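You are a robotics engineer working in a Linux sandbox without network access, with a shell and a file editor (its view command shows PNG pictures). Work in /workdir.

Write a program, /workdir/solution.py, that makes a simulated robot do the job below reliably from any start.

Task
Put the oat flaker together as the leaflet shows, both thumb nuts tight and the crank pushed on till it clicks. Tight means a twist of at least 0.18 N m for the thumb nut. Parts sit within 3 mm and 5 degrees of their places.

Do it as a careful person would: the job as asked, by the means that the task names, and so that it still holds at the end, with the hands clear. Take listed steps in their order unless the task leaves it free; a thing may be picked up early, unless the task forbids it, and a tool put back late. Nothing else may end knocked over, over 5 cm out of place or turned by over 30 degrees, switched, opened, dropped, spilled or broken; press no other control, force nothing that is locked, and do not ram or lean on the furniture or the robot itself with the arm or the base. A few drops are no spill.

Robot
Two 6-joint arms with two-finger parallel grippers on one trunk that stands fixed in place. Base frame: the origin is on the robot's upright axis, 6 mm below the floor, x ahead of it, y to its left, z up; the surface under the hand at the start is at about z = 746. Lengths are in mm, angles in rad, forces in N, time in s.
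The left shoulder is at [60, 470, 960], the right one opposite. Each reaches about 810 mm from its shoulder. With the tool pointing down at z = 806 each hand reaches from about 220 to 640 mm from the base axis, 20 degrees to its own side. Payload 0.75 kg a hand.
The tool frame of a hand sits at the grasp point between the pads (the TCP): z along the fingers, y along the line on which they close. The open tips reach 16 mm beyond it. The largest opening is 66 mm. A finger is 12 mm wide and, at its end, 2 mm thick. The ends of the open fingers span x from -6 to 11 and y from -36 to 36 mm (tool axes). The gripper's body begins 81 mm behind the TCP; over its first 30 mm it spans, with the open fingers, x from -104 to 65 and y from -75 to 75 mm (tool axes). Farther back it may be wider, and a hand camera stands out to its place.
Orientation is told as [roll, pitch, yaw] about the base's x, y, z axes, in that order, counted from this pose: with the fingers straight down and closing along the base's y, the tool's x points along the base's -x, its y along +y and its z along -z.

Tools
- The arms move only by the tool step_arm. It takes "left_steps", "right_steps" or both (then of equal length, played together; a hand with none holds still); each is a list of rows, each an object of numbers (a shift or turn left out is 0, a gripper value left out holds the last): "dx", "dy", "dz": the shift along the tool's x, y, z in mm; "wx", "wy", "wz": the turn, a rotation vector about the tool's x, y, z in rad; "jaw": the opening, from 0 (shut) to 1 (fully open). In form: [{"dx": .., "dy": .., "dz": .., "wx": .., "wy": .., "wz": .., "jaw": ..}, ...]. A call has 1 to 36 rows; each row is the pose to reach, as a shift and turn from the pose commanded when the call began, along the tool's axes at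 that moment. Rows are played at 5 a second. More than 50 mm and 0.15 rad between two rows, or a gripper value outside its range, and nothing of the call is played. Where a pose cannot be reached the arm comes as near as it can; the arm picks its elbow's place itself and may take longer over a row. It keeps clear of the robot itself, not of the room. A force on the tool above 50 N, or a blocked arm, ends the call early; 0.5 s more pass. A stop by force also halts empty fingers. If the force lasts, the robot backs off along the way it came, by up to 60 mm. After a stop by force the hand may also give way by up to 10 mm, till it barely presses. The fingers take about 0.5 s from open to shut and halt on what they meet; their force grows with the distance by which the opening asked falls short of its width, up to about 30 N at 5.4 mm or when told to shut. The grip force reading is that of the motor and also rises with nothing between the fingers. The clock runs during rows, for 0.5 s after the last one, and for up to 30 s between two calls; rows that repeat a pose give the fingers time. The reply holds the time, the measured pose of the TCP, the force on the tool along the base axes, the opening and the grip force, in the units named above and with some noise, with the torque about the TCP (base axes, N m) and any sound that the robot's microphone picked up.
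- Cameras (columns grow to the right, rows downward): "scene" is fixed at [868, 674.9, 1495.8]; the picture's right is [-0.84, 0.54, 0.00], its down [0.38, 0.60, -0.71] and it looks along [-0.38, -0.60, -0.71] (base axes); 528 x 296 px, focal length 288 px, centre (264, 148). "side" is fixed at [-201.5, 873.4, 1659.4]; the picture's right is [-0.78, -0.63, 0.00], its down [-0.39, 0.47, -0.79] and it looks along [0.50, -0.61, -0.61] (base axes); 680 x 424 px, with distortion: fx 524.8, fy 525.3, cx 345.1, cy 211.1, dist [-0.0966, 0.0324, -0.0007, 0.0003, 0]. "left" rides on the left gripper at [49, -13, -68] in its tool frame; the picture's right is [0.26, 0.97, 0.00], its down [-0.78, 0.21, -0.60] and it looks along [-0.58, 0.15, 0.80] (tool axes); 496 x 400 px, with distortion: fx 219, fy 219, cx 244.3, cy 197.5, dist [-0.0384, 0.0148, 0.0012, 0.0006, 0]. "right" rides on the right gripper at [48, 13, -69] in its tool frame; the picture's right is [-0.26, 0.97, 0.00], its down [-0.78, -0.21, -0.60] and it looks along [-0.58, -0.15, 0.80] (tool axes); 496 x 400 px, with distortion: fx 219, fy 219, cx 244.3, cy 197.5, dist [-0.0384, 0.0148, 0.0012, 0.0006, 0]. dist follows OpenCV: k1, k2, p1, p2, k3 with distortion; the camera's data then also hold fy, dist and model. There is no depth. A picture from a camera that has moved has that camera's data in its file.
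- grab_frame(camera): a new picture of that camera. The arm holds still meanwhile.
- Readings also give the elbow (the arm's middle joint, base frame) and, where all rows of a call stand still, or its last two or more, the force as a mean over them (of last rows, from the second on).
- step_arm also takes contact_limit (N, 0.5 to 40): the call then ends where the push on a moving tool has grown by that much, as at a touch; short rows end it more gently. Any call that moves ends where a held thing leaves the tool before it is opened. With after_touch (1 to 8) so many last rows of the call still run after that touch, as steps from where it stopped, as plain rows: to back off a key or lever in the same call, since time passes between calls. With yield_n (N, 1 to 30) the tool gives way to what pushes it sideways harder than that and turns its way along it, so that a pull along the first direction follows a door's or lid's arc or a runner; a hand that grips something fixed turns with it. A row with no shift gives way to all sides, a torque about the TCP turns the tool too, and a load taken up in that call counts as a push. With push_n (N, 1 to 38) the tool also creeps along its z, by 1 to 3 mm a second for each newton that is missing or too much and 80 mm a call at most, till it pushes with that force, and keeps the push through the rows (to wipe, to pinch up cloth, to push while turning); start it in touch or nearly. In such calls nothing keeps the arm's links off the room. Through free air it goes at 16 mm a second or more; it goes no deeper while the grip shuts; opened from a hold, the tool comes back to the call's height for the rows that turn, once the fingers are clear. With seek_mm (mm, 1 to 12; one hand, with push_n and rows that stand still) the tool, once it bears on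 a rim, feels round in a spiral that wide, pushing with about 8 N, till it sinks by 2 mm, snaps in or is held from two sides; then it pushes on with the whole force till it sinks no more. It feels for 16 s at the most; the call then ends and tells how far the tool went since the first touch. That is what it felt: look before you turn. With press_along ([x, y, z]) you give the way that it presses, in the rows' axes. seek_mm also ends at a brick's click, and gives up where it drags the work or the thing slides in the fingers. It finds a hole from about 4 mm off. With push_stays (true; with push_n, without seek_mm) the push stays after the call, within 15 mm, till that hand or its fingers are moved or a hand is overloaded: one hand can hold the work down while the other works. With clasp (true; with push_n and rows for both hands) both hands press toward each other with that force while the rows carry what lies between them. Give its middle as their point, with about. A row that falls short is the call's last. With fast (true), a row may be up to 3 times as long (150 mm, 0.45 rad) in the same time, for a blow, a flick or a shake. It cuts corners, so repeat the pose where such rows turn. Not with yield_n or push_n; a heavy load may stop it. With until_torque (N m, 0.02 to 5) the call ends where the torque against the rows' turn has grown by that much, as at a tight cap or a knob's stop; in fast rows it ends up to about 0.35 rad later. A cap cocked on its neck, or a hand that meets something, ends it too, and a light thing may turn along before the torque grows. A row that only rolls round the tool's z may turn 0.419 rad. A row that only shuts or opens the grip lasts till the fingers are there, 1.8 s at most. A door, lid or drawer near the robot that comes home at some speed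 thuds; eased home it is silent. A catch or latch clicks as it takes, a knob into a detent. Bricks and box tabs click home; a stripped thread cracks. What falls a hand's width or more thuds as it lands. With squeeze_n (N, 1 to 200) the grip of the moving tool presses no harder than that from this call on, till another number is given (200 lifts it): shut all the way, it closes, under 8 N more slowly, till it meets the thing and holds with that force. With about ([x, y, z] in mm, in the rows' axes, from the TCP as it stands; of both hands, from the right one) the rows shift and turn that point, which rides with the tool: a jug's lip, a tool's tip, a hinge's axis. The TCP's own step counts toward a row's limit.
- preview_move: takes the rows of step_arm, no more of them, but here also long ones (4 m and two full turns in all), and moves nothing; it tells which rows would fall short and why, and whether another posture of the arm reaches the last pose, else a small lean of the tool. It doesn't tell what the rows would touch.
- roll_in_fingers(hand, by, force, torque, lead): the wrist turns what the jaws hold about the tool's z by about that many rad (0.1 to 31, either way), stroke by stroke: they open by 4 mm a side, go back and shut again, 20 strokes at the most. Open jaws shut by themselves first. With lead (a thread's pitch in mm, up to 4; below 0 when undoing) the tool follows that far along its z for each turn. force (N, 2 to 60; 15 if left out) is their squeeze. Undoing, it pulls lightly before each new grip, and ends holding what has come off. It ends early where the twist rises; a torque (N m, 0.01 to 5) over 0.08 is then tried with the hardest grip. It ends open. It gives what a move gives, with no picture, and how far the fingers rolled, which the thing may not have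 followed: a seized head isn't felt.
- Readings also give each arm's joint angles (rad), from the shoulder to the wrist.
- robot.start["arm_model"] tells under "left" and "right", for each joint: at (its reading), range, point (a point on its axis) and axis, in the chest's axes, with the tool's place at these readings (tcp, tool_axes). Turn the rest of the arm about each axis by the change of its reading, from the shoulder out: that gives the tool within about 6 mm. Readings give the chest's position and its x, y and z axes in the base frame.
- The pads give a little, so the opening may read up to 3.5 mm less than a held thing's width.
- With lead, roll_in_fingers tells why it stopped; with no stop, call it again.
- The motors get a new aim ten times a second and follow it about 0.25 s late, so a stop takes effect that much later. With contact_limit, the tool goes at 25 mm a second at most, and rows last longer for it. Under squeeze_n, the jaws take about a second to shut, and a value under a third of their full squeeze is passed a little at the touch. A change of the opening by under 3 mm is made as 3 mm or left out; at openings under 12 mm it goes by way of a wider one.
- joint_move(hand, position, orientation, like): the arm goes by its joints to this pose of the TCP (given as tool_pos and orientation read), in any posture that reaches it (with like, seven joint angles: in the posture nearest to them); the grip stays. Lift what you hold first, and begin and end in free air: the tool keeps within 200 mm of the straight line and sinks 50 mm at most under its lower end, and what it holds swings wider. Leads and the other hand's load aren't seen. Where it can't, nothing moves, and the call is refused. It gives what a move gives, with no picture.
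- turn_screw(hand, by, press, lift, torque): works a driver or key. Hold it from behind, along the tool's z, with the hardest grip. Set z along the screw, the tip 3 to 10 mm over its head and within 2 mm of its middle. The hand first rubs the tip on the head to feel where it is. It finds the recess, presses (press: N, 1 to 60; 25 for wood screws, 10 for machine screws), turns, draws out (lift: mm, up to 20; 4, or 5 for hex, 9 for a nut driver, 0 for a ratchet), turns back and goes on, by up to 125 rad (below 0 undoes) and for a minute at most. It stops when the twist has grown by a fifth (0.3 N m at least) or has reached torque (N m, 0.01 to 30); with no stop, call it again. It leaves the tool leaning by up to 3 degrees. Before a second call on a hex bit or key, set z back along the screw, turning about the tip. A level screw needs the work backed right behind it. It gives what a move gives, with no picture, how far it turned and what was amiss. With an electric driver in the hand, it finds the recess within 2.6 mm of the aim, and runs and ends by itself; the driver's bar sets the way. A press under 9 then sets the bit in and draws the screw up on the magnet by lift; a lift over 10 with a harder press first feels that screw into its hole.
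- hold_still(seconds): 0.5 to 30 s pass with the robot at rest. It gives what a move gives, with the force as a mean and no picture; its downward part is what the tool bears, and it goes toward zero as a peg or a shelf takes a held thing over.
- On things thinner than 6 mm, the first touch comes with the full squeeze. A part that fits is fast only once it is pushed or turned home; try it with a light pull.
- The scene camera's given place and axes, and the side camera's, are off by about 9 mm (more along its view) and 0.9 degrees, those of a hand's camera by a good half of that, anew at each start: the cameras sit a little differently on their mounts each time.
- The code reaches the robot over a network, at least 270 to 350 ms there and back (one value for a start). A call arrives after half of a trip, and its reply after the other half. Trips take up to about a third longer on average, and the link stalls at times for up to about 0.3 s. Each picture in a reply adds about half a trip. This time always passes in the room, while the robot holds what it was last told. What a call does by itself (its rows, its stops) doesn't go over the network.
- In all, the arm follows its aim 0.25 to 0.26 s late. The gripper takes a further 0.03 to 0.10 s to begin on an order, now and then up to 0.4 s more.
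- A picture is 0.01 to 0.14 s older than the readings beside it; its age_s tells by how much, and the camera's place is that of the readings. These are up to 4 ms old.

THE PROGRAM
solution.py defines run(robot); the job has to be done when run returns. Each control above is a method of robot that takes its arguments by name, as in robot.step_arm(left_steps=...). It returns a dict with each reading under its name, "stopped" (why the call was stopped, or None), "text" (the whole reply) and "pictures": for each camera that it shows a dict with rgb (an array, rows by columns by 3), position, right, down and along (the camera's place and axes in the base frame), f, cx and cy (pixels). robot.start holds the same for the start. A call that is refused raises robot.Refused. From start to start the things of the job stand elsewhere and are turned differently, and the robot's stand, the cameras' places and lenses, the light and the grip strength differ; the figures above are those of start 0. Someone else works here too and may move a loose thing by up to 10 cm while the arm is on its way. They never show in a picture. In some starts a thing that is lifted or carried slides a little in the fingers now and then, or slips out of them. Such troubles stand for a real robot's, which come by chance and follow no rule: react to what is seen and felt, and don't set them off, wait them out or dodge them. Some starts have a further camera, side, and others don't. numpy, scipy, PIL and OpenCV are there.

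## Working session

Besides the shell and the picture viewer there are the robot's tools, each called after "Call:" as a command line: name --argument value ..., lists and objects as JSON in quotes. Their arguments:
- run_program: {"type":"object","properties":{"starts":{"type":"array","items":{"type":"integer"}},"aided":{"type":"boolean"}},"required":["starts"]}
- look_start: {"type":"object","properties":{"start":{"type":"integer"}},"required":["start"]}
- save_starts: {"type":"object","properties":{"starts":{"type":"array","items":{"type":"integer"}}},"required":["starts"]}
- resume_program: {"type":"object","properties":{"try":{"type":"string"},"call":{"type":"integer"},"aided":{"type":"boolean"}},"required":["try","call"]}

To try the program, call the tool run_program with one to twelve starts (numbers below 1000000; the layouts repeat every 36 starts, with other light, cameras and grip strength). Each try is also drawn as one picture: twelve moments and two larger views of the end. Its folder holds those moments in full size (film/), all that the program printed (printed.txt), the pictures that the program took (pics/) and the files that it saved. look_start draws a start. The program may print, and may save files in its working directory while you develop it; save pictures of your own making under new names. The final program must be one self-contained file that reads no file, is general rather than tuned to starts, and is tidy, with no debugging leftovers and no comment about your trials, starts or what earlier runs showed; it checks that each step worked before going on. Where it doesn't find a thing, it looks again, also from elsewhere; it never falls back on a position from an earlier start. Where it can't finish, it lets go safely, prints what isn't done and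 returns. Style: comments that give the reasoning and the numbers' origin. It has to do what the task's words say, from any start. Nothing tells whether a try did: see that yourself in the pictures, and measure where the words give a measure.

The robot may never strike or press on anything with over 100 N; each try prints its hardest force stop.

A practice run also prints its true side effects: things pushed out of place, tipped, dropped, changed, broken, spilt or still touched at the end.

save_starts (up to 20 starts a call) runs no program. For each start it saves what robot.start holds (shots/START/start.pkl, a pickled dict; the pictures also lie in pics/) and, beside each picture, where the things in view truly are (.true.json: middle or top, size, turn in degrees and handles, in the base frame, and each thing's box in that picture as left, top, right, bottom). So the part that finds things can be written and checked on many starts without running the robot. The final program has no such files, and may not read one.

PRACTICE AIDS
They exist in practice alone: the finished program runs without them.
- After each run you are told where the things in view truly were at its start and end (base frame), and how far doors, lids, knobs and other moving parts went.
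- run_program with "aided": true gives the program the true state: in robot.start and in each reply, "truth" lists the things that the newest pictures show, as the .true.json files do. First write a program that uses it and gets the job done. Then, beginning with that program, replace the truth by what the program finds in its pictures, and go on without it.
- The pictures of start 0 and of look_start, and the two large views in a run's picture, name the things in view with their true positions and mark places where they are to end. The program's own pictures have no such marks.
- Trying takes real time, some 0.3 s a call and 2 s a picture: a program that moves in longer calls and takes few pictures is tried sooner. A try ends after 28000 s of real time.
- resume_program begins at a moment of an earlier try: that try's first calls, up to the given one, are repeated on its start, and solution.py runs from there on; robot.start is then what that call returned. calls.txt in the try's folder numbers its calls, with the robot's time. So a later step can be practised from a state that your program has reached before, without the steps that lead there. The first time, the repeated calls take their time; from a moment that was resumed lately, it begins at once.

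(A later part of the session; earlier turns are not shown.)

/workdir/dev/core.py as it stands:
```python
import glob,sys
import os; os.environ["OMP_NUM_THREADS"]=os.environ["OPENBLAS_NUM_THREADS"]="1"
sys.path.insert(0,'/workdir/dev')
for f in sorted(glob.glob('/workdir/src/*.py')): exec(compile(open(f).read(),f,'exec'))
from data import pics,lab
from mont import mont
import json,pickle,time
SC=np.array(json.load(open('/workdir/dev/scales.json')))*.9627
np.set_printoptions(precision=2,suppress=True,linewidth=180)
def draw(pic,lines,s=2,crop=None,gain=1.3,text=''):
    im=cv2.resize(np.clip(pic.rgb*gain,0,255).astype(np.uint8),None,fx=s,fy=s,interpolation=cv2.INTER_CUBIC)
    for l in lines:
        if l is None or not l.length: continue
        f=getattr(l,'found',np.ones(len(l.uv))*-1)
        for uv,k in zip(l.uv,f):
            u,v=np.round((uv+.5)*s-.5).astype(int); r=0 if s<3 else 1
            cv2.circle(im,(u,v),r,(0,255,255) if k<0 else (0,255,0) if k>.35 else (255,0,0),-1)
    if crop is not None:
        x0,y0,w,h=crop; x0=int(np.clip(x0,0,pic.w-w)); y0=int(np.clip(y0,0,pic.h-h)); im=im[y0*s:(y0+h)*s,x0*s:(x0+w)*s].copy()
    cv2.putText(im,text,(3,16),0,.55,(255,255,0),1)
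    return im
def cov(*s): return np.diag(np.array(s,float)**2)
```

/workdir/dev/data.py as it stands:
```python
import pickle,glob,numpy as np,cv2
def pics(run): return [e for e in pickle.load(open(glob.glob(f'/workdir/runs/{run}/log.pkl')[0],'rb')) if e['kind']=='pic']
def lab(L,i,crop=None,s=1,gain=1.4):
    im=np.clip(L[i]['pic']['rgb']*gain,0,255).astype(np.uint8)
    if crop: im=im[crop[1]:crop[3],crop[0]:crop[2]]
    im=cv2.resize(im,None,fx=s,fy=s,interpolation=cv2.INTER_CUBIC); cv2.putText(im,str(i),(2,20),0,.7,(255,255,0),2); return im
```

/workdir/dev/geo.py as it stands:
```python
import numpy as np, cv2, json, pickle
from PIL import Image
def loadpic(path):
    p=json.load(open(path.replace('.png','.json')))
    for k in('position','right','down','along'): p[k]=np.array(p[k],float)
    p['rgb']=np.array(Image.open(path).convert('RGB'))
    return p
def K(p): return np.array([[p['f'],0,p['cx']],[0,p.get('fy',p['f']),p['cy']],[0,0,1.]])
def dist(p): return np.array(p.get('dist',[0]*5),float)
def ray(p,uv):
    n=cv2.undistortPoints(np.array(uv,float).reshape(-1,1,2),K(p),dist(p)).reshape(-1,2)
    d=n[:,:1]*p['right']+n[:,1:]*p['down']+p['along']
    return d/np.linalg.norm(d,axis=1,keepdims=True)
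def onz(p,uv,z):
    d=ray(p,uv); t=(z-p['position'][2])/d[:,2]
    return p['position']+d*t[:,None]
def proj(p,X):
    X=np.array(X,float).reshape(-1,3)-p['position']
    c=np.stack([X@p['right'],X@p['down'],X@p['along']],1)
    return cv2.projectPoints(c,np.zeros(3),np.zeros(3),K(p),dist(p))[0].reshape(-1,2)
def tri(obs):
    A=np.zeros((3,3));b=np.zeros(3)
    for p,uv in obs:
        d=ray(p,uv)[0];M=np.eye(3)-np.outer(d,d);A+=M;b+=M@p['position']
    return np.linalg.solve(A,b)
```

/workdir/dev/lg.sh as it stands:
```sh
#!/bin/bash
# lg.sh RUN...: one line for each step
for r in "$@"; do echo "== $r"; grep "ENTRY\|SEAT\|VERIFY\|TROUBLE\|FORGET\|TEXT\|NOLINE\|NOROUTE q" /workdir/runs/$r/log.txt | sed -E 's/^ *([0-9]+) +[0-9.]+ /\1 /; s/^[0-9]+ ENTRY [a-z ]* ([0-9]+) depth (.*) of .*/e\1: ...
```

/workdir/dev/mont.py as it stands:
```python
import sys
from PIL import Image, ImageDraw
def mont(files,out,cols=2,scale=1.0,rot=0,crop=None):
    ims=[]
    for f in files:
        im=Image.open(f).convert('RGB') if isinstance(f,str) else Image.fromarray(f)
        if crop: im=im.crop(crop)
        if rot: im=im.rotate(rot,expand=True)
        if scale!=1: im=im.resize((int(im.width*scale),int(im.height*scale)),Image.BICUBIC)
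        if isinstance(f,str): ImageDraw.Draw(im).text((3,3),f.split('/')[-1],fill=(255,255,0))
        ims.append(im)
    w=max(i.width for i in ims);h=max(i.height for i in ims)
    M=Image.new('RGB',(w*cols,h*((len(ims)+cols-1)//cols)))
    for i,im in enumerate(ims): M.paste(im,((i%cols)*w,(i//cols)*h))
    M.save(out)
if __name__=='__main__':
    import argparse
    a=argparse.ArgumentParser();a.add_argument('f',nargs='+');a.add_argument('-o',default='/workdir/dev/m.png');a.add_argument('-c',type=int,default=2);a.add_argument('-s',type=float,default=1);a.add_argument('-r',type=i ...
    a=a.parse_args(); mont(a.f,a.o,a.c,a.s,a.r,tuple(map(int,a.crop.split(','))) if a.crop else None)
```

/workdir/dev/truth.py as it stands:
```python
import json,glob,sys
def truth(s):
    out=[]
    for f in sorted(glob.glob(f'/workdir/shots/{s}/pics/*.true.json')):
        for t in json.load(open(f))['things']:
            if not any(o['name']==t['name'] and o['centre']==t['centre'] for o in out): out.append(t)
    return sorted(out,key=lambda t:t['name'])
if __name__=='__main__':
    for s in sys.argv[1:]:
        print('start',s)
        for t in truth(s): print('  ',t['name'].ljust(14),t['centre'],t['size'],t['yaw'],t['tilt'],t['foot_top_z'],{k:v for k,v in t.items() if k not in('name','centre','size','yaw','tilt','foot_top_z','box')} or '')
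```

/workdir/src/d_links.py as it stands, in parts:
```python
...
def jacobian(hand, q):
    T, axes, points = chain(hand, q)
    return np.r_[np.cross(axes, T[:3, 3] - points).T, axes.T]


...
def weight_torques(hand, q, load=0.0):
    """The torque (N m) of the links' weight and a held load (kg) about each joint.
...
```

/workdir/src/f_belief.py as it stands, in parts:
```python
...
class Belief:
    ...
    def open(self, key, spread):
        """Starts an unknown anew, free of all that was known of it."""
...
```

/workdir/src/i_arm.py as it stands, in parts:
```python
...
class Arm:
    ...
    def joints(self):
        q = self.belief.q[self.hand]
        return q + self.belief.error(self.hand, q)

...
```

```bash
cd /workdir; dev/lg.sh 022_start7; sed -n '/ plan /,$p' runs/022_start7/log.txt | grep -v "BODY\|PIC\|match side\|match base\|match plate" | cut -c1-150
```

```text
== 022_start7
e0:6.4 h1.4 532 VERIFY hopper True [-1.26 1.69 1.63] [0.89 -0.08 0.03]
e0:6.3 h0.8 553 VERIFY lid True [-0.37 0.09 -0.95] [-0.19 0.43 0.21]
 553 1543.9 plan 0.46 [[-0.38  0.   -0.92 11.39]
 [-0.92  0.    0.38 -7.59]
 [ 0.    1.    0.    0.  ]
 [ 0.    0.    0.    1.  ]]
 553 1543.9 TAKE crank right cost 1.0 tilt 22 w 21.1 spot None
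 554 1550.2   move right v42 to [ 361.5 -410.5  819.6] err [ 1.6 -0.6  0.5] [-0.2  0.   0. ] w 31.2 F [1.9, 0.4, 4.3]
 555 1550.2   TRUTH crank [389.0, -418.0, 753.0] yaw 7.00 tilt 90 [742.0, 765.0]
 555 1550.2   match crank share 0.62 len 692 seen 1.00 sur 3.6 [0.19 1.57 1.49] [ 0.67  0.21 -0.59]
 556 1553.5   move right v6 to [ 360.2 -402.6  787.4] err [ 1.2  0.3 -0.2] [ 0.  -0.3 -0. ] w 31.2 F [1.8, -1.6, 3.7]
 557 1553.5   TRUTH crank [389.0, -418.0, 753.0] yaw 7.00 tilt 90 [742.0, 765.0]
 557 1553.5   match crank share 0.60 len 790 seen 0.91 sur 2.5 [-0.04  0.13  0.74] [ 0.42 -0.01 -0.11]
 558 1556.5   move right v6 to [ 358.9 -398.1  766.1] err [ 0.6  0.5 -0.3] [-0.  -0.1  0.1] w 31.2 F [1.5, -0.8, 3.9]
 559 1558.2   grip right 0.0 -> 20.8
 560 1560.9   move right v7 to [ 357.7 -398.6  811.6] err [-1.2 -0.5  0.5] [-0.2 -0.1 -0. ] w 20.8 F [-1.0, -0.3, -5.9]
 561 1560.9   TRUTH crank [388.0, -419.0, 797.0] yaw 8.00 tilt 92 [784.0, 810.0]
 561 1560.9   match crank* share 0.58 len 762 seen 0.75 sur 1.0 [-0.03 -0.27  0.45] [ 1.72  1.48 -0.18]
 561 1560.9   load [-2.33  0.07 12.49] doubt [0.27 0.19 0.46 0.28 0.27 0.19]
 561 1560.9 [[  0.    -0.05  -1.   475.59]
 [  0.     1.    -0.05 -63.01]
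 [  1.    -0.     0.   854.81]
 [  0.     0.     0.     1.  ]]
 562 1565.7   move right v28 to [477.7 -95.3 867.1] err [ 0.5 -0.8  1.4] [-0.1 -0.2  0. ] w 20.8 F [-11.4, -8.0, 0.0]
 563 1569.2   move left v42 to [ 362.    36.9 1006. ] err [-1.5  0.  -1.3] [ 0.2  0.1 -0.1] w 66.0 F [-4.6, 9.1, -0.9]
 564 1570.9   move right v6 to [476.5 -87.7 865.9] err [-0.3 -0.2  0.1] [-0.  -0.2 -0. ] w 20.8 F [-10.7, -8.5, -0.6]
 565 1570.9   TRUTH crank [505.0, -111.0, 853.0] yaw 3.00 tilt 90 [841.0, 864.0]
 565 1570.9   match crank* share 0.55 len 770 seen 0.75 sur 0.4 [-0.08 -0.25  0.27] [ 0.23 -0.02  0.  ]
 566 1570.9   TRUTH crank [505.0, -111.0, 853.0] yaw 3.00 tilt 90 [841.0, 864.0]
 566 1570.9   match crank* share 0.53 len 50 seen 0.19 sur 1.7 [-0.24  0.37 -0.98] [ 0.   -0.06 -0.16]
 566 1570.9   load [-2.21  0.14 12.18] doubt [0.27 0.17 0.47 0.27 0.28 0.18]
 567 1570.9   TRUTH crank [505.0, -111.0, 853.0] yaw 3.00 tilt 90 [841.0, 864.0]
 567 1570.9 roller [-19.85  -3.83  95.01]
 568 1574.4   move right v6 to [477.6 -84.5 865.1] err [ 0.6 -1.1 -0.4] [ 0.1 -0.1 -0.2] w 20.8 F [-11.4, -9.7, -1.0]
 569 1577.2   move right v2 to [480.4 -79.4 863.7] err [ 4.  -5.9 -1.7] [-0.4  0.  -0.3] w 20.8 F [-12.6, -13.2, 1.6]
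 569 1577.2 pushed 0.76
 570 1577.2   TRUTH crank [509.0, -103.0, 851.0] yaw 3.00 tilt 89 [839.0, 863.0]
 571 1585.7 spiral 2.43
 572 1585.7   TRUTH crank [507.0, -101.0, 852.0] yaw 3.00 tilt 90 [840.0, 863.0]
 573 1588.9   move right v2 to [479.2 -77.2 865.5] err [ 3.2 -9.7  0.1] [-0.7  0.8 -0.3] w 20.8 F [-20.8, -20.7, 6.4]
 573 1588.9 pushed 2.98
 574 1590.8   move right v6 to [477.3 -87.2 866.8] err [0.1 0.3 1.3] [0.1 0.2 0.1] w 20.8 F [12.1, 9.8, -3.3]
 575 1590.8   TRUTH crank [507.0, -111.0, 853.0] yaw 4.00 tilt 90 [842.0, 865.0]
 575 1590.8   match crank* share 0.56 len 767 seen 0.76 sur 0.7 [-0.04 -0.18  0.26] [0.96 0.12 0.23]
 576 1590.8   TRUTH crank [507.0, -111.0, 853.0] yaw 4.00 tilt 90 [842.0, 865.0]
 576 1590.8   match crank* share 0.55 len 52 seen 0.21 sur 1.3 [-0.23  0.26 -0.7 ] [-0.01 -0.03 -0.09]
 576 1590.8   load [-2.23  0.17 12.1 ] doubt [0.24 0.16 0.41 0.25 0.26 0.17]
 577 1590.8   TRUTH crank [507.0, -111.0, 853.0] yaw 4.00 tilt 90 [842.0, 865.0]
 577 1590.8 roller [-19.84  -3.81  95.04]
 578 1594.2   move right v6 to [478.3 -83.6 864.5] err [ 0.9 -0.1 -0.9] [ 0.  -0.1  0.2] w 20.8 F [-10.5, -8.4, -0.3]
 579 1595.5   move right v6 to [476.7 -83.9 866.3] err [-0.8 -0.5  0.9] [-0.3  0.1  0.4] w 20.8 F [10.3, 5.8, -3.6]
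 580 1596.8   move right v6 to [475.6 -83.7 863.5] err [-1.8 -0.3 -1.9] [-0.   0.3 -0.1] w 20.8 F [11.7, 8.2, -0.8]
 581 1599.5   move right v2 to [478.1 -77.5 865. ] err [ 1.3 -4.  -0.4] [-0.2  0.5 -0.2] w 20.8 F [-11.9, -11.3, 1.7]
 581 1599.5 pushed 2.86
 582 1599.5   TRUTH crank [507.0, -101.0, 852.0] yaw 3.00 tilt 89 [840.0, 864.0]
 583 1608.0 spiral 8.67
 584 1608.0   TRUTH crank [505.0, -95.0, 852.0] yaw 3.00 tilt 89 [841.0, 864.0]
 585 1610.8   move right v2 to [476.3 -66.5 865.8] err [-0.2  0.9  0.4] [-0.1 -0.   0.1] w 20.8 F [-12.1, -10.7, -0.4]
 585 1610.8 pushed 13.94
 586 1612.8   move right v2 to [476.7 -66.5 865.7] err [ 0.5 -3.1  0.3] [-0.4  0.4 -0.2] w 20.8 F [-11.2, -11.8, 1.2]
 586 1612.8 pushed 17 13.83
 587 1612.8   TRUTH crank [506.0, -90.0, 853.0] yaw 3.00 tilt 89 [841.0, 865.0]
 587 1612.8   match crank* share 0.54 len 770 seen 0.76 sur 0.5 [ 0.05 -0.22  0.38] [ 0.28  0.1  -0.08]
 587 1612.8   load [-2.16  0.14 11.7 ] doubt [0.27 0.17 0.48 0.27 0.28 0.18]
 587 1612.8 seen 13.36
 587 1612.8 [('top plate', [481.0, 16.0, 881.0]), ('long roller', [464.0, 6.0, 853.0])]
 588 1615.8   move right v2 to [479.3 -65.9 865.8] err [ 3.2 -6.9  0.8] [-0.7  0.8 -0.9] w 20.8 F [-19.0, -19.6, 3.1]
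 588 1615.8 pushed 21 13.81
 589 1615.8   TRUTH crank [507.0, -90.0, 852.0] yaw 3.00 tilt 89 [840.0, 865.0]
 589 1615.8   match crank* share 0.54 len 772 seen 0.76 sur 0.4 [-0.09 -0.03  0.01] [-0.07 -0.04 -0.04]
 589 1615.8   load [-2.15  0.22 11.7 ] doubt [0.27 0.17 0.49 0.28 0.28 0.18]
 589 1615.8 seen 13.72
 589 1615.8 [('top plate', [482.0, 16.0, 881.0]), ('long roller', [465.0, 6.0, 853.0])]
 590 1619.2   move right v2 to [482.  -65.  865.2] err [  4.5 -10.4   0.2] [-0.8  0.6 -0.9] w 20.8 F [-16.5, -18.3, 4.9]
 590 1619.2 pushed 25 14.14
 591 1619.2   TRUTH crank [511.0, -88.0, 853.0] yaw 3.00 tilt 89 [840.0, 865.0]
 591 1619.2   match crank* share 0.56 len 770 seen 0.76 sur 0.3 [ 0.02  0.12 -0.25] [-0.2  -0.09 -0.09]
 591 1619.2   load [-2.17  0.19 11.96] doubt [0.26 0.17 0.46 0.26 0.27 0.18]
 591 1619.2 seen 14.15
 591 1619.2 [('top plate', [483.0, 18.0, 881.0]), ('long roller', [467.0, 7.0, 853.0])]
 592 1623.0   move right v2 to [487.5 -62.4 866.1] err [  7.1 -12.6   0.8] [-0.8  0.5 -1.1] w 20.8 F [-19.1, -20.0, 4.1]
 592 1623.0 pushed 29 15.69
 593 1623.0   TRUTH crank [516.0, -85.0, 852.0] yaw 4.00 tilt 89 [840.0, 865.0]
 593 1623.0   match crank* share 0.55 len 765 seen 0.75 sur 0.1 [-0.    0.06 -0.04] [-0.03  0.04  0.04]
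 593 1623.0   load [-2.22  0.19 12.01] doubt [0.26 0.17 0.46 0.26 0.27 0.18]
 593 1623.0 seen 15.07
 593 1623.0 [('top plate', [486.0, 20.0, 881.0]), ('long roller', [470.0, 9.0, 853.0])]
 594 1626.2   move right v4 to [492.9 -59.  865.5] err [  9.1 -15.2   0.2] [-1.   0.4 -1. ] w 20.8 F [-19.9, -22.7, 3.2]
 594 1626.2 pushed 34 17.62
 595 1626.2   TRUTH crank [523.0, -81.0, 853.0] yaw 6.00 tilt 89 [840.0, 865.0]
 595 1626.2   match crank* share 0.56 len 742 seen 0.73 sur 0.4 [-0.05 -0.04  0.01] [-0.15  0.15  0.15]
 595 1626.2   load [-2.19  0.24 11.99] doubt [0.27 0.17 0.47 0.27 0.28 0.18]
 595 1626.2 seen 17.72
 595 1626.2 [('top plate', [490.0, 23.0, 881.0]), ('long roller', [474.0, 12.0, 853.0])]
 596 1628.6   grip right 36.8 -> 36.2
 597 1631.9   move right v6 to [494.8 -67.1 920.7] err [0.7 0.1 2.1] [ 0.3 -0.3  0. ] w 36.8 F [0.1, 0.9, -4.9]
 598 1631.9   TRUTH crank [471.0, -139.0, 748.0] yaw 143.00 tilt 90 [737.0, 760.0]
 599 1631.9   TRUTH crank [471.0, -139.0, 748.0] yaw 143.00 tilt 90 [737.0, 760.0]
 599 1631.9 size 0.98
 599 1631.9 left zero [ 16.58  -7.23   2.   -39.68 -27.93  40.33] give [ 0.    0.31 -0.92 -0.02  0.32  0.  ] seat [ -0.62  -2.08  -1.06 -10.88   5.73 
 599 1631.9 right zero [  2.92  -8.29   1.4   -6.08 -39.87  29.67] give [ 0.    0.27  0.08  2.98 -0.49  0.  ] seat [  5.28   0.39  -3.98  -6.17 -12.2 
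 599 1631.9 CHECKPOINT end cpu 6
```

```bash
cd /workdir/dev && cat > t23.py <<'E'
from core import *
rows=[eval(l) for r in sys.argv[1:] for l in open('/workdir/runs/%s/joints.txt'%r)]
D=[];Tq=[];G=[]
for hand,aim,q,w,load in rows:
    q=np.array(q); J=jacobian(hand,q); J[:3]/=1000
    D.append((q-np.array(aim))*1e3); Tq.append(J.T@np.array(w)); G.append(weight_torques(hand,q,0))
D,Tq,G=map(np.array,(D,Tq,G))
for j in range(6):
    A=np.c_[Tq[:,j],G[:,j],np.ones(len(D))]; c=np.linalg.lstsq(A,D[:,j],rcond=None)[0]; print(j,c,'res',np.std(D[:,j]-A@c).round(2),'range',Tq[:,j].min().round(2),Tq[:,j].max().round(2))
for d,t in list(zip(D,Tq))[-9:]: print(d,t)
E
python t23.py 022_start7
```

```text
0 [ 7.57  0.   -2.12] res 7.27 range -1.67 1.08
1 [3.13 1.22 6.7 ] res 12.79 range -4.26 4.57
2 [ 2.43  4.29 -4.06] res 4.63 range -4.07 6.0
3 [ 4.57 22.61  0.66] res 4.13 range -0.88 0.68
4 [ 1.2  12.76  1.78] res 7.23 range -4.0 5.33
5 [53.57  0.   -1.22] res 4.38 range -0.17 0.32
[-1.32 29.09  7.02 -1.38 -0.44 -6.98] [-1.1  -0.89 -3.74  0.08 -2.71  0.01]
[-12.56   8.96  22.18   0.77  10.32  -8.5 ] [ 0.14  0.8   4.18 -0.43  3.33 -0.11]
[-2.81 10.52 17.39 -3.62  3.88 -5.08] [ 0.53  1.73  4.49 -0.36  3.11 -0.1 ]
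[-8.88  8.3  20.74 -6.86 12.55 -3.07] [-0.29  0.95  4.08 -0.59  3.16 -0.07]
[-16.93   9.72  15.56  -5.34  25.03   5.18] [-0.69  0.51  5.95 -0.53  4.79  0.11]
[-22.23   5.49  25.33  -9.28  21.29   9.31] [-1.23 -0.23  5.12 -0.41  4.73  0.32]
[-27.56   5.34  24.02 -10.92  19.09   7.87] [-1.    0.07  5.56 -0.52  4.95  0.23]
[-31.78   6.21  24.35 -14.52  20.35   2.87] [-1.67  0.64  6.   -0.88  5.31 -0.  ]
[ 3.05 37.43 22.66  1.52 -2.66 -9.76] [ 0.43  2.7   1.35 -0.07 -0.08 -0.1 ]
```

```bash
cd /workdir/dev && grep "PIC" ../runs/022_start7/log.txt | awk '$1==565||$1==566||$1==587||$1==598{printf "%s,",$4}' | sed 's/,$//' > /tmp/n; python sh.py 022_start7 $(cat /tmp/n) 1.5 2; python bases.py 2>/dev/null | cut -c1-60 | head -40
```

```text
(no output)
```

View /workdir/dev/m.png

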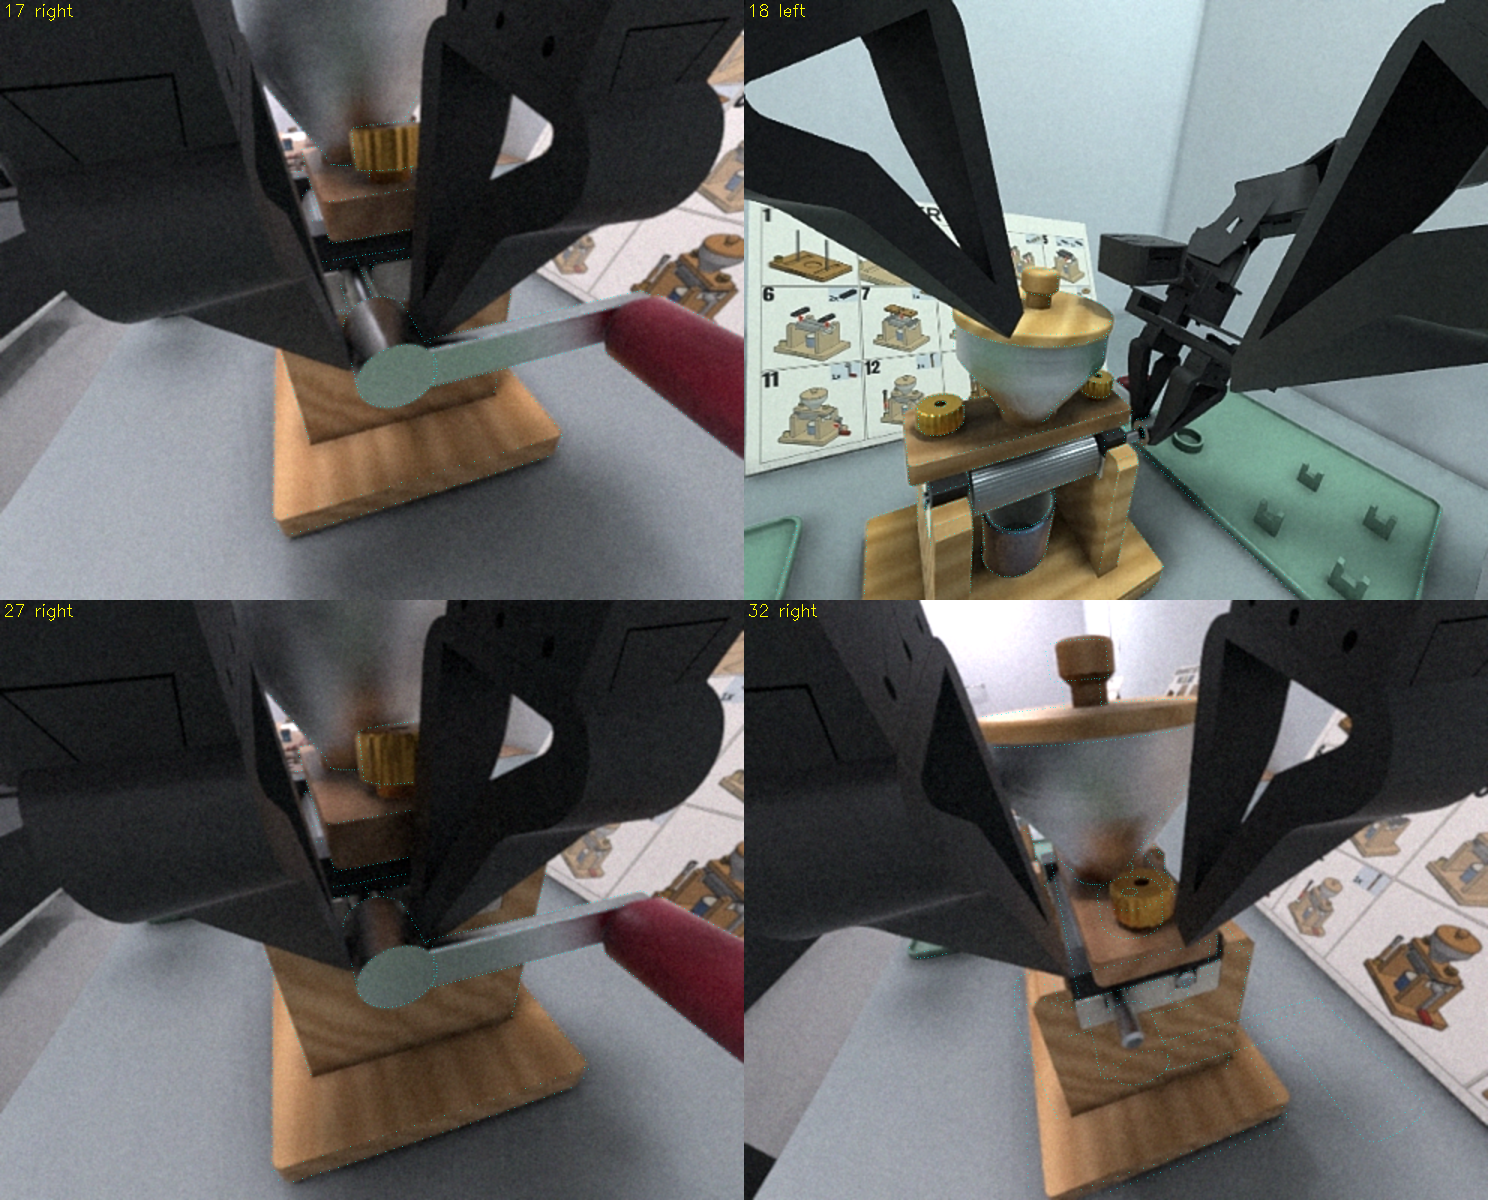

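```bash
cd /workdir && ls && wc -l src/*.py && cat dev/mk.sh && cat dev/hooks.py && cat dev/x3.py
```

```text
__pycache__
dev
pics
runs
shots
solution.py
src
start0
   107 src/a_head.py
   145 src/b_shape.py
   228 src/c_picture.py
    75 src/d_links.py
   161 src/e_parts.py
   181 src/f_belief.py
   169 src/g_search.py
   102 src/h_room.py
   224 src/i_arm.py
   259 src/j_scout.py
   174 src/k_plan.py
    42 src/l_steps.py
   137 src/m_fit.py
    91 src/n_nut.py
    58 src/z_run.py
  2153 total
#!/bin/bash
# usage: mk.sh [extra.py ...]  -> solution.py with dev hooks
cd /workdir; cat src/*.py dev/hooks.py "$@" > solution.py; python -m py_compile solution.py
# ======== development hooks (not part of the final program)
import pickle as _pk, time as _tm, traceback as _tb, sys as _sys, io as _io, os as _os
np.set_printoptions(precision=2,suppress=True,linewidth=200)
_NS=globals(); _S=dict(n=0,pics=0,t=0,job=None,log=None,shots=[],cpu=_tm.process_time())
def LOG(*a):
    if _S['log'] is None: _S['log']=open('log.txt','w')
    _S['log'].write('%4d %6.1f '%(_S['n'],_S['t'])+' '.join(('%.2f'%x if isinstance(x,float) else str(x)) for x in a)+'\n'); _S['log'].flush()
class _P(_pk.Pickler):
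    def persistent_id(s,o):
        if isinstance(o,type) and _NS.get(o.__name__) is o: return ('c',o.__name__)
        if isinstance(o,Shape):
            for k,v in SHAPES.items():
                if v is o: return ('s',k)
        if isinstance(o,_Spy) or type(o).__name__ in('Robot','Fake'): return ('r',0)
class _U(_pk.Unpickler):
    def persistent_load(s,p): return _NS[p[1]] if p[0]=='c' else SHAPES[p[1]] if p[0]=='s' else _S.get('robot')
def _dumps(o): f=_io.BytesIO(); _P(f).dump(o); return f.getvalue()
def _loads(b): return _U(_io.BytesIO(b)).load()
class _Spy:
    def __init__(s,r): s._r=r; s.start=r.start; s.Refused=r.Refused
    def __getattr__(s,name):
        def call(**k):
            try: r=getattr(s._r,name)(**k)
            except s.Refused as e: LOG('REFUSED',name,e); raise
            finally: _S['n']+=1
            _S['t']=r.get('time_s',_S['t']); _S['last']=r if name!='grab_frame' else _S.get('last')
            if name=='grab_frame': _S['raw']=r['pictures'][k['camera']]; _S['truth']=r.get('truth')
            odd=[l for l in r.get('text','').split('\n') if l and not l.startswith(('time_s','left_','right_','chest','stops so far','left joints allow','right joints allow'))]
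            if odd and name!='grab_frame': LOG('TEXT',name,' | '.join(odd))
            return r
        return call
def _wrap(cls,name,before=None,after=None):
    f=getattr(cls,name)
    def g(*a,**k):
        if before: before(*a,**k)
        r=f(*a,**k)
        if after: after(r,*a,**k)
        return r
    setattr(cls,name,g)
def _looked(pic,arm):
    pic.n=_S['pics']; _S['pics']+=1; LOG('PIC',pic.n,arm.hand)
    for t in _S.get('truth') or []:
        if _S.get('kind') and t['name'].endswith(_S['kind']): LOG('  TRUTH',t['name'],t['centre'],'yaw',t.get('yaw'),'tilt',t.get('tilt'),t.get('foot_top_z'))
    _os.makedirs('shots',exist_ok=True); _pk.dump(dict(raw=_S['raw'],hand=arm.hand,job=_dumps(_S['job']),n=_S['n']),open('shots/%03d.pkl'%pic.n,'wb'))
_wrap(Arm,'look',after=_looked)
def _matched(m,B,h,pic,body,*a,**k):
    if m.share>0 and (body.hand or m.seen>.3):
        C=B.camera(h); d=gap(C@m.T,B.where(body))
        LOG('  match',body.kind+('*' if body.hand else ''),'share %.2f len %d seen %.2f sur %.1f'%(m.share,m.length,m.seen,m.surprise),d[:3],d[3:]/DEG)
_wrap(Belief,'match',after=_matched)
_wrap(Sighting,'__init__',after=lambda r,s,kind,T,spread,views,*a: len(views)>1 and s.merit>.4 and LOG('  sighting',kind,'%.2f w%.1f p%.2f'%(s.merit,s.weight,s.paint),np.round(s.T[:3,3])))
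_wrap(Scout,'forget',before=lambda s,b: LOG('FORGET',b.kind))
_wrap(Fitter,'take',before=lambda s,l: LOG('TAKE',l.body.kind,l.hand,'cost %.1f tilt %.0f w %.1f'%(l.cost,math.acos(-l.tool[2,2])/DEG,l.width),'spot',None if l.spot is None else np.round(l.spot[:3,3])))
_wrap(Fitter,'check_load',after=lambda r,s,arm,*o: LOG('  load',gap(arm.load.T,np.eye(4))[:3],'doubt',s.belief.doubt(arm.load)*[1,1,1,57,57,57]))
_wrap(Arm,'grip',after=lambda r,arm,*a,**k: LOG('  grip',arm.hand,'%.1f -> %.1f'%(arm.opening,arm.width)))
_wrap(Job,'attempt',before=lambda job,step: _check('attempt '+step.name))
_wrap(Job,'attempt',before=lambda job,step: _S.update(kind=step.kind))
def _followed(r,arm,path,speed,*a,**k):
    d=gap(arm.tool,tool_at(arm.hand,path[-1])); LOG('  move',arm.hand,'v%d'%np.max(speed),'to',np.round(arm.tool[:3,3],1),'err',np.round(d[:3],1),np.round(d[3:]/DEG,1),'w %.1f'%arm.width,'F',_S['last'][arm.hand+'_ft_force'])
    if arm.sure: open('joints.txt','a').write(repr((arm.hand,arm.aim.tolist(),arm.belief.q[arm.hand].tolist(),list(_S['last'][arm.hand+'_ft_force'])+list(_S['last'][arm.hand+'_moment']),arm.load and arm.load.kind))+'\n')
_wrap(Arm,'follow',after=_followed)
def _report(job):
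    B=job.belief; LOG('size',B.size)
    for h in HANDS: LOG(h,'zero',B['zero',h]*1e3,'give',B['give',h]*1e3,'seat',B['seat',h]*[1,1,1,1e3,1e3,1e3],'learnt',np.round(job.arms[h].learnt.ravel()*1e3))
    for b in B.bodies: T=B.where(b); LOG('BODY',b.kind,np.round(carry(T,b.shape.middle*B.size),1),'yaw %.0f tilt %.1f'%(yaw_of(T)/DEG,math.acos(min(1,T[2,2]))/DEG),'fitted' if b.fitted else '')
def _check(name): _os.makedirs('cp',exist_ok=True); _pk.dump(dict(job=_dumps(_S['job']),n=_S['n']),open('cp/%04d.pkl'%_S['n'],'wb')); LOG('CHECKPOINT',name,'cpu %.0f'%(_tm.process_time()-_S['cpu']))
_wrap(Job,'__init__',before=lambda job,robot: _S.update(job=job))
_wrap(Job,'prepare',after=lambda r,job: (_report(job),_check('prepared')))
_run=run
def run(robot):
    _S['robot']=spy=_Spy(robot)
    try:
        if 'RESUME' in _NS:
            cp=_pk.load(open(RESUME,'rb')); _S['n']=cp['n']; _S['job']=job=_loads(cp['job']); _S['last']=robot.start; resumed(job)
        else: _run(spy)
    except Exception: LOG(_tb.format_exc()); print(_tb.format_exc()[-700:])
    finally:
        if _S['job']: _report(_S['job']); _check('end')
def _nearest(arm,q):
    R=arm.room; B=arm.belief; T=tool_at(arm.hand,q)[None]; o=max(arm.width,arm.opening); out=[]
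    for b,th in zip([b.kind for b in B.bodies if not b.hand]+['furniture','deck'],R.things()):
        out.append((R.beside(T,o,[th],30)[0],'hand-'+b))
        if arm.load: out.append((apart(arm.load.shape,T@arm.load.T,B.size,*th,30)[0],'load-'+b))
    return '%.1f %s (all %.1f) at %s'%(*min(out),arm.gaps([q])[0],np.round(T[0,:3,3]))
_route=Arm.route
def _route2(arm,T):
    seen=[]; g=arm.gaps
    def gaps(path,cap=20): r=g(path,cap); seen.append((path,r)); return r
    arm.gaps=gaps
    try: return _route(arm,T)
    except NoWay:
        del arm.gaps
        for path,r in seen: LOG('   NOROUTE',len(path),_nearest(arm,path[int(np.argmin(r))]) if np.isfinite(path).all() else 'nan')
        LOG('   NOROUTE q',arm.joints,joints_for(arm.hand,T)); raise
    finally: arm.__dict__.pop('gaps',None)
Arm.route=_route2
_slide=Arm.slide
def _slide2(arm,T,*a,**k):
    try: return _slide(arm,T,*a,**k)
    except NoWay: LOG('   NOLINE',arm.joints,joints_for(arm.hand,T),gap(T,arm.tool)); raise
Arm.slide=_slide2
RESUME='/workdir/runs/018_start7/cp/0501.pkl'
def first(job):
    arm=job.arms['right']; scout,B=job.scout,job.belief
    for b in scout.of_kind('nut'): b.fitted=True
    arm.grip(50); arm.slide(shifted(arm.tool,30*Z),6); arm.slide(withdrawn(arm.tool,40),8); arm.opening=66
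    B.jolt(scout.flaker,(10,10,.1,.001,.001,.1))
    for turn in (0,.5):
        arm.view(scout.on_base((0,0,60)),260,turn,25*DEG); scout.glance(arm)
    job.steps=leaflet()[12:14]; job.work()
def M(arm): return np.array(_S['last'][arm.hand+'_moment'])
def resumed(job):
    first(job)
    scout,fitter,B=job.scout,job.fitter,job.belief; step=leaflet()[14]; _S['kind']='crank'
    t=_tm.process_time()
    body=scout.of_kind('crank')[0]; leg=Planner(scout,body).first_leg(step); LOG('plan',_tm.process_time()-t,leg.grip)
    arm=fitter.take(leg); planner=Planner(scout,body); seat=planner.best_pose([planner.seat(step)]); LOG(seat)
    guide=Guide(fitter,arm,step,seat); other=job.arms['left']; roller=scout.of_kind('long roller')[0]
    other.park(); arm.travel(guide.tool(guide.mouth+14))
    scout.watch(other,body)
    B.loosen(roller,(.5,2,.5,.01,.01,.01))
    for a in range(3):
        arm.approach(guide.tool(guide.mouth+7),2); fitter.check_load(arm,other); scout.refresh(arm,arm.look(),roller)
        LOG('roller',(inv(scout.base.T)@roller.T)[:3,3]/B.size)
        arm.approach(guide.tool(guide.mouth+3),1,across=step.way)
        guide.push(guide.mouth-7); LOG('pushed',guide.mouth-guide.reached); arm.look()
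        poses=[guide.tool(guide.mouth-8,*((1+i/10)*np.array([math.cos(i*.63),math.sin(i*.63)]))) for i in range(33)]+[guide.tool(guide.mouth-8)]*2
        arm.send(arm.aims_for(arm.path_through(poses))[0]); LOG('spiral',guide.mouth-guide.reached); arm.look()
        guide.push(guide.mouth-13); LOG('pushed',guide.mouth-guide.reached)
        if guide.mouth-guide.reached>7: break
    for d in (17,21,25,29,34):
        guide.push(guide.mouth-d); LOG('pushed',d,guide.mouth-guide.reached); fitter.check_load(arm); LOG('seen',guide.mouth-guide.reached)
        LOG([(t['name'],t['centre']) for t in _S['truth'] if t['name'] in('long roller','top plate')])
    job.x=guide
    fitter.let_go(arm,body); arm.look(); other.look()
```

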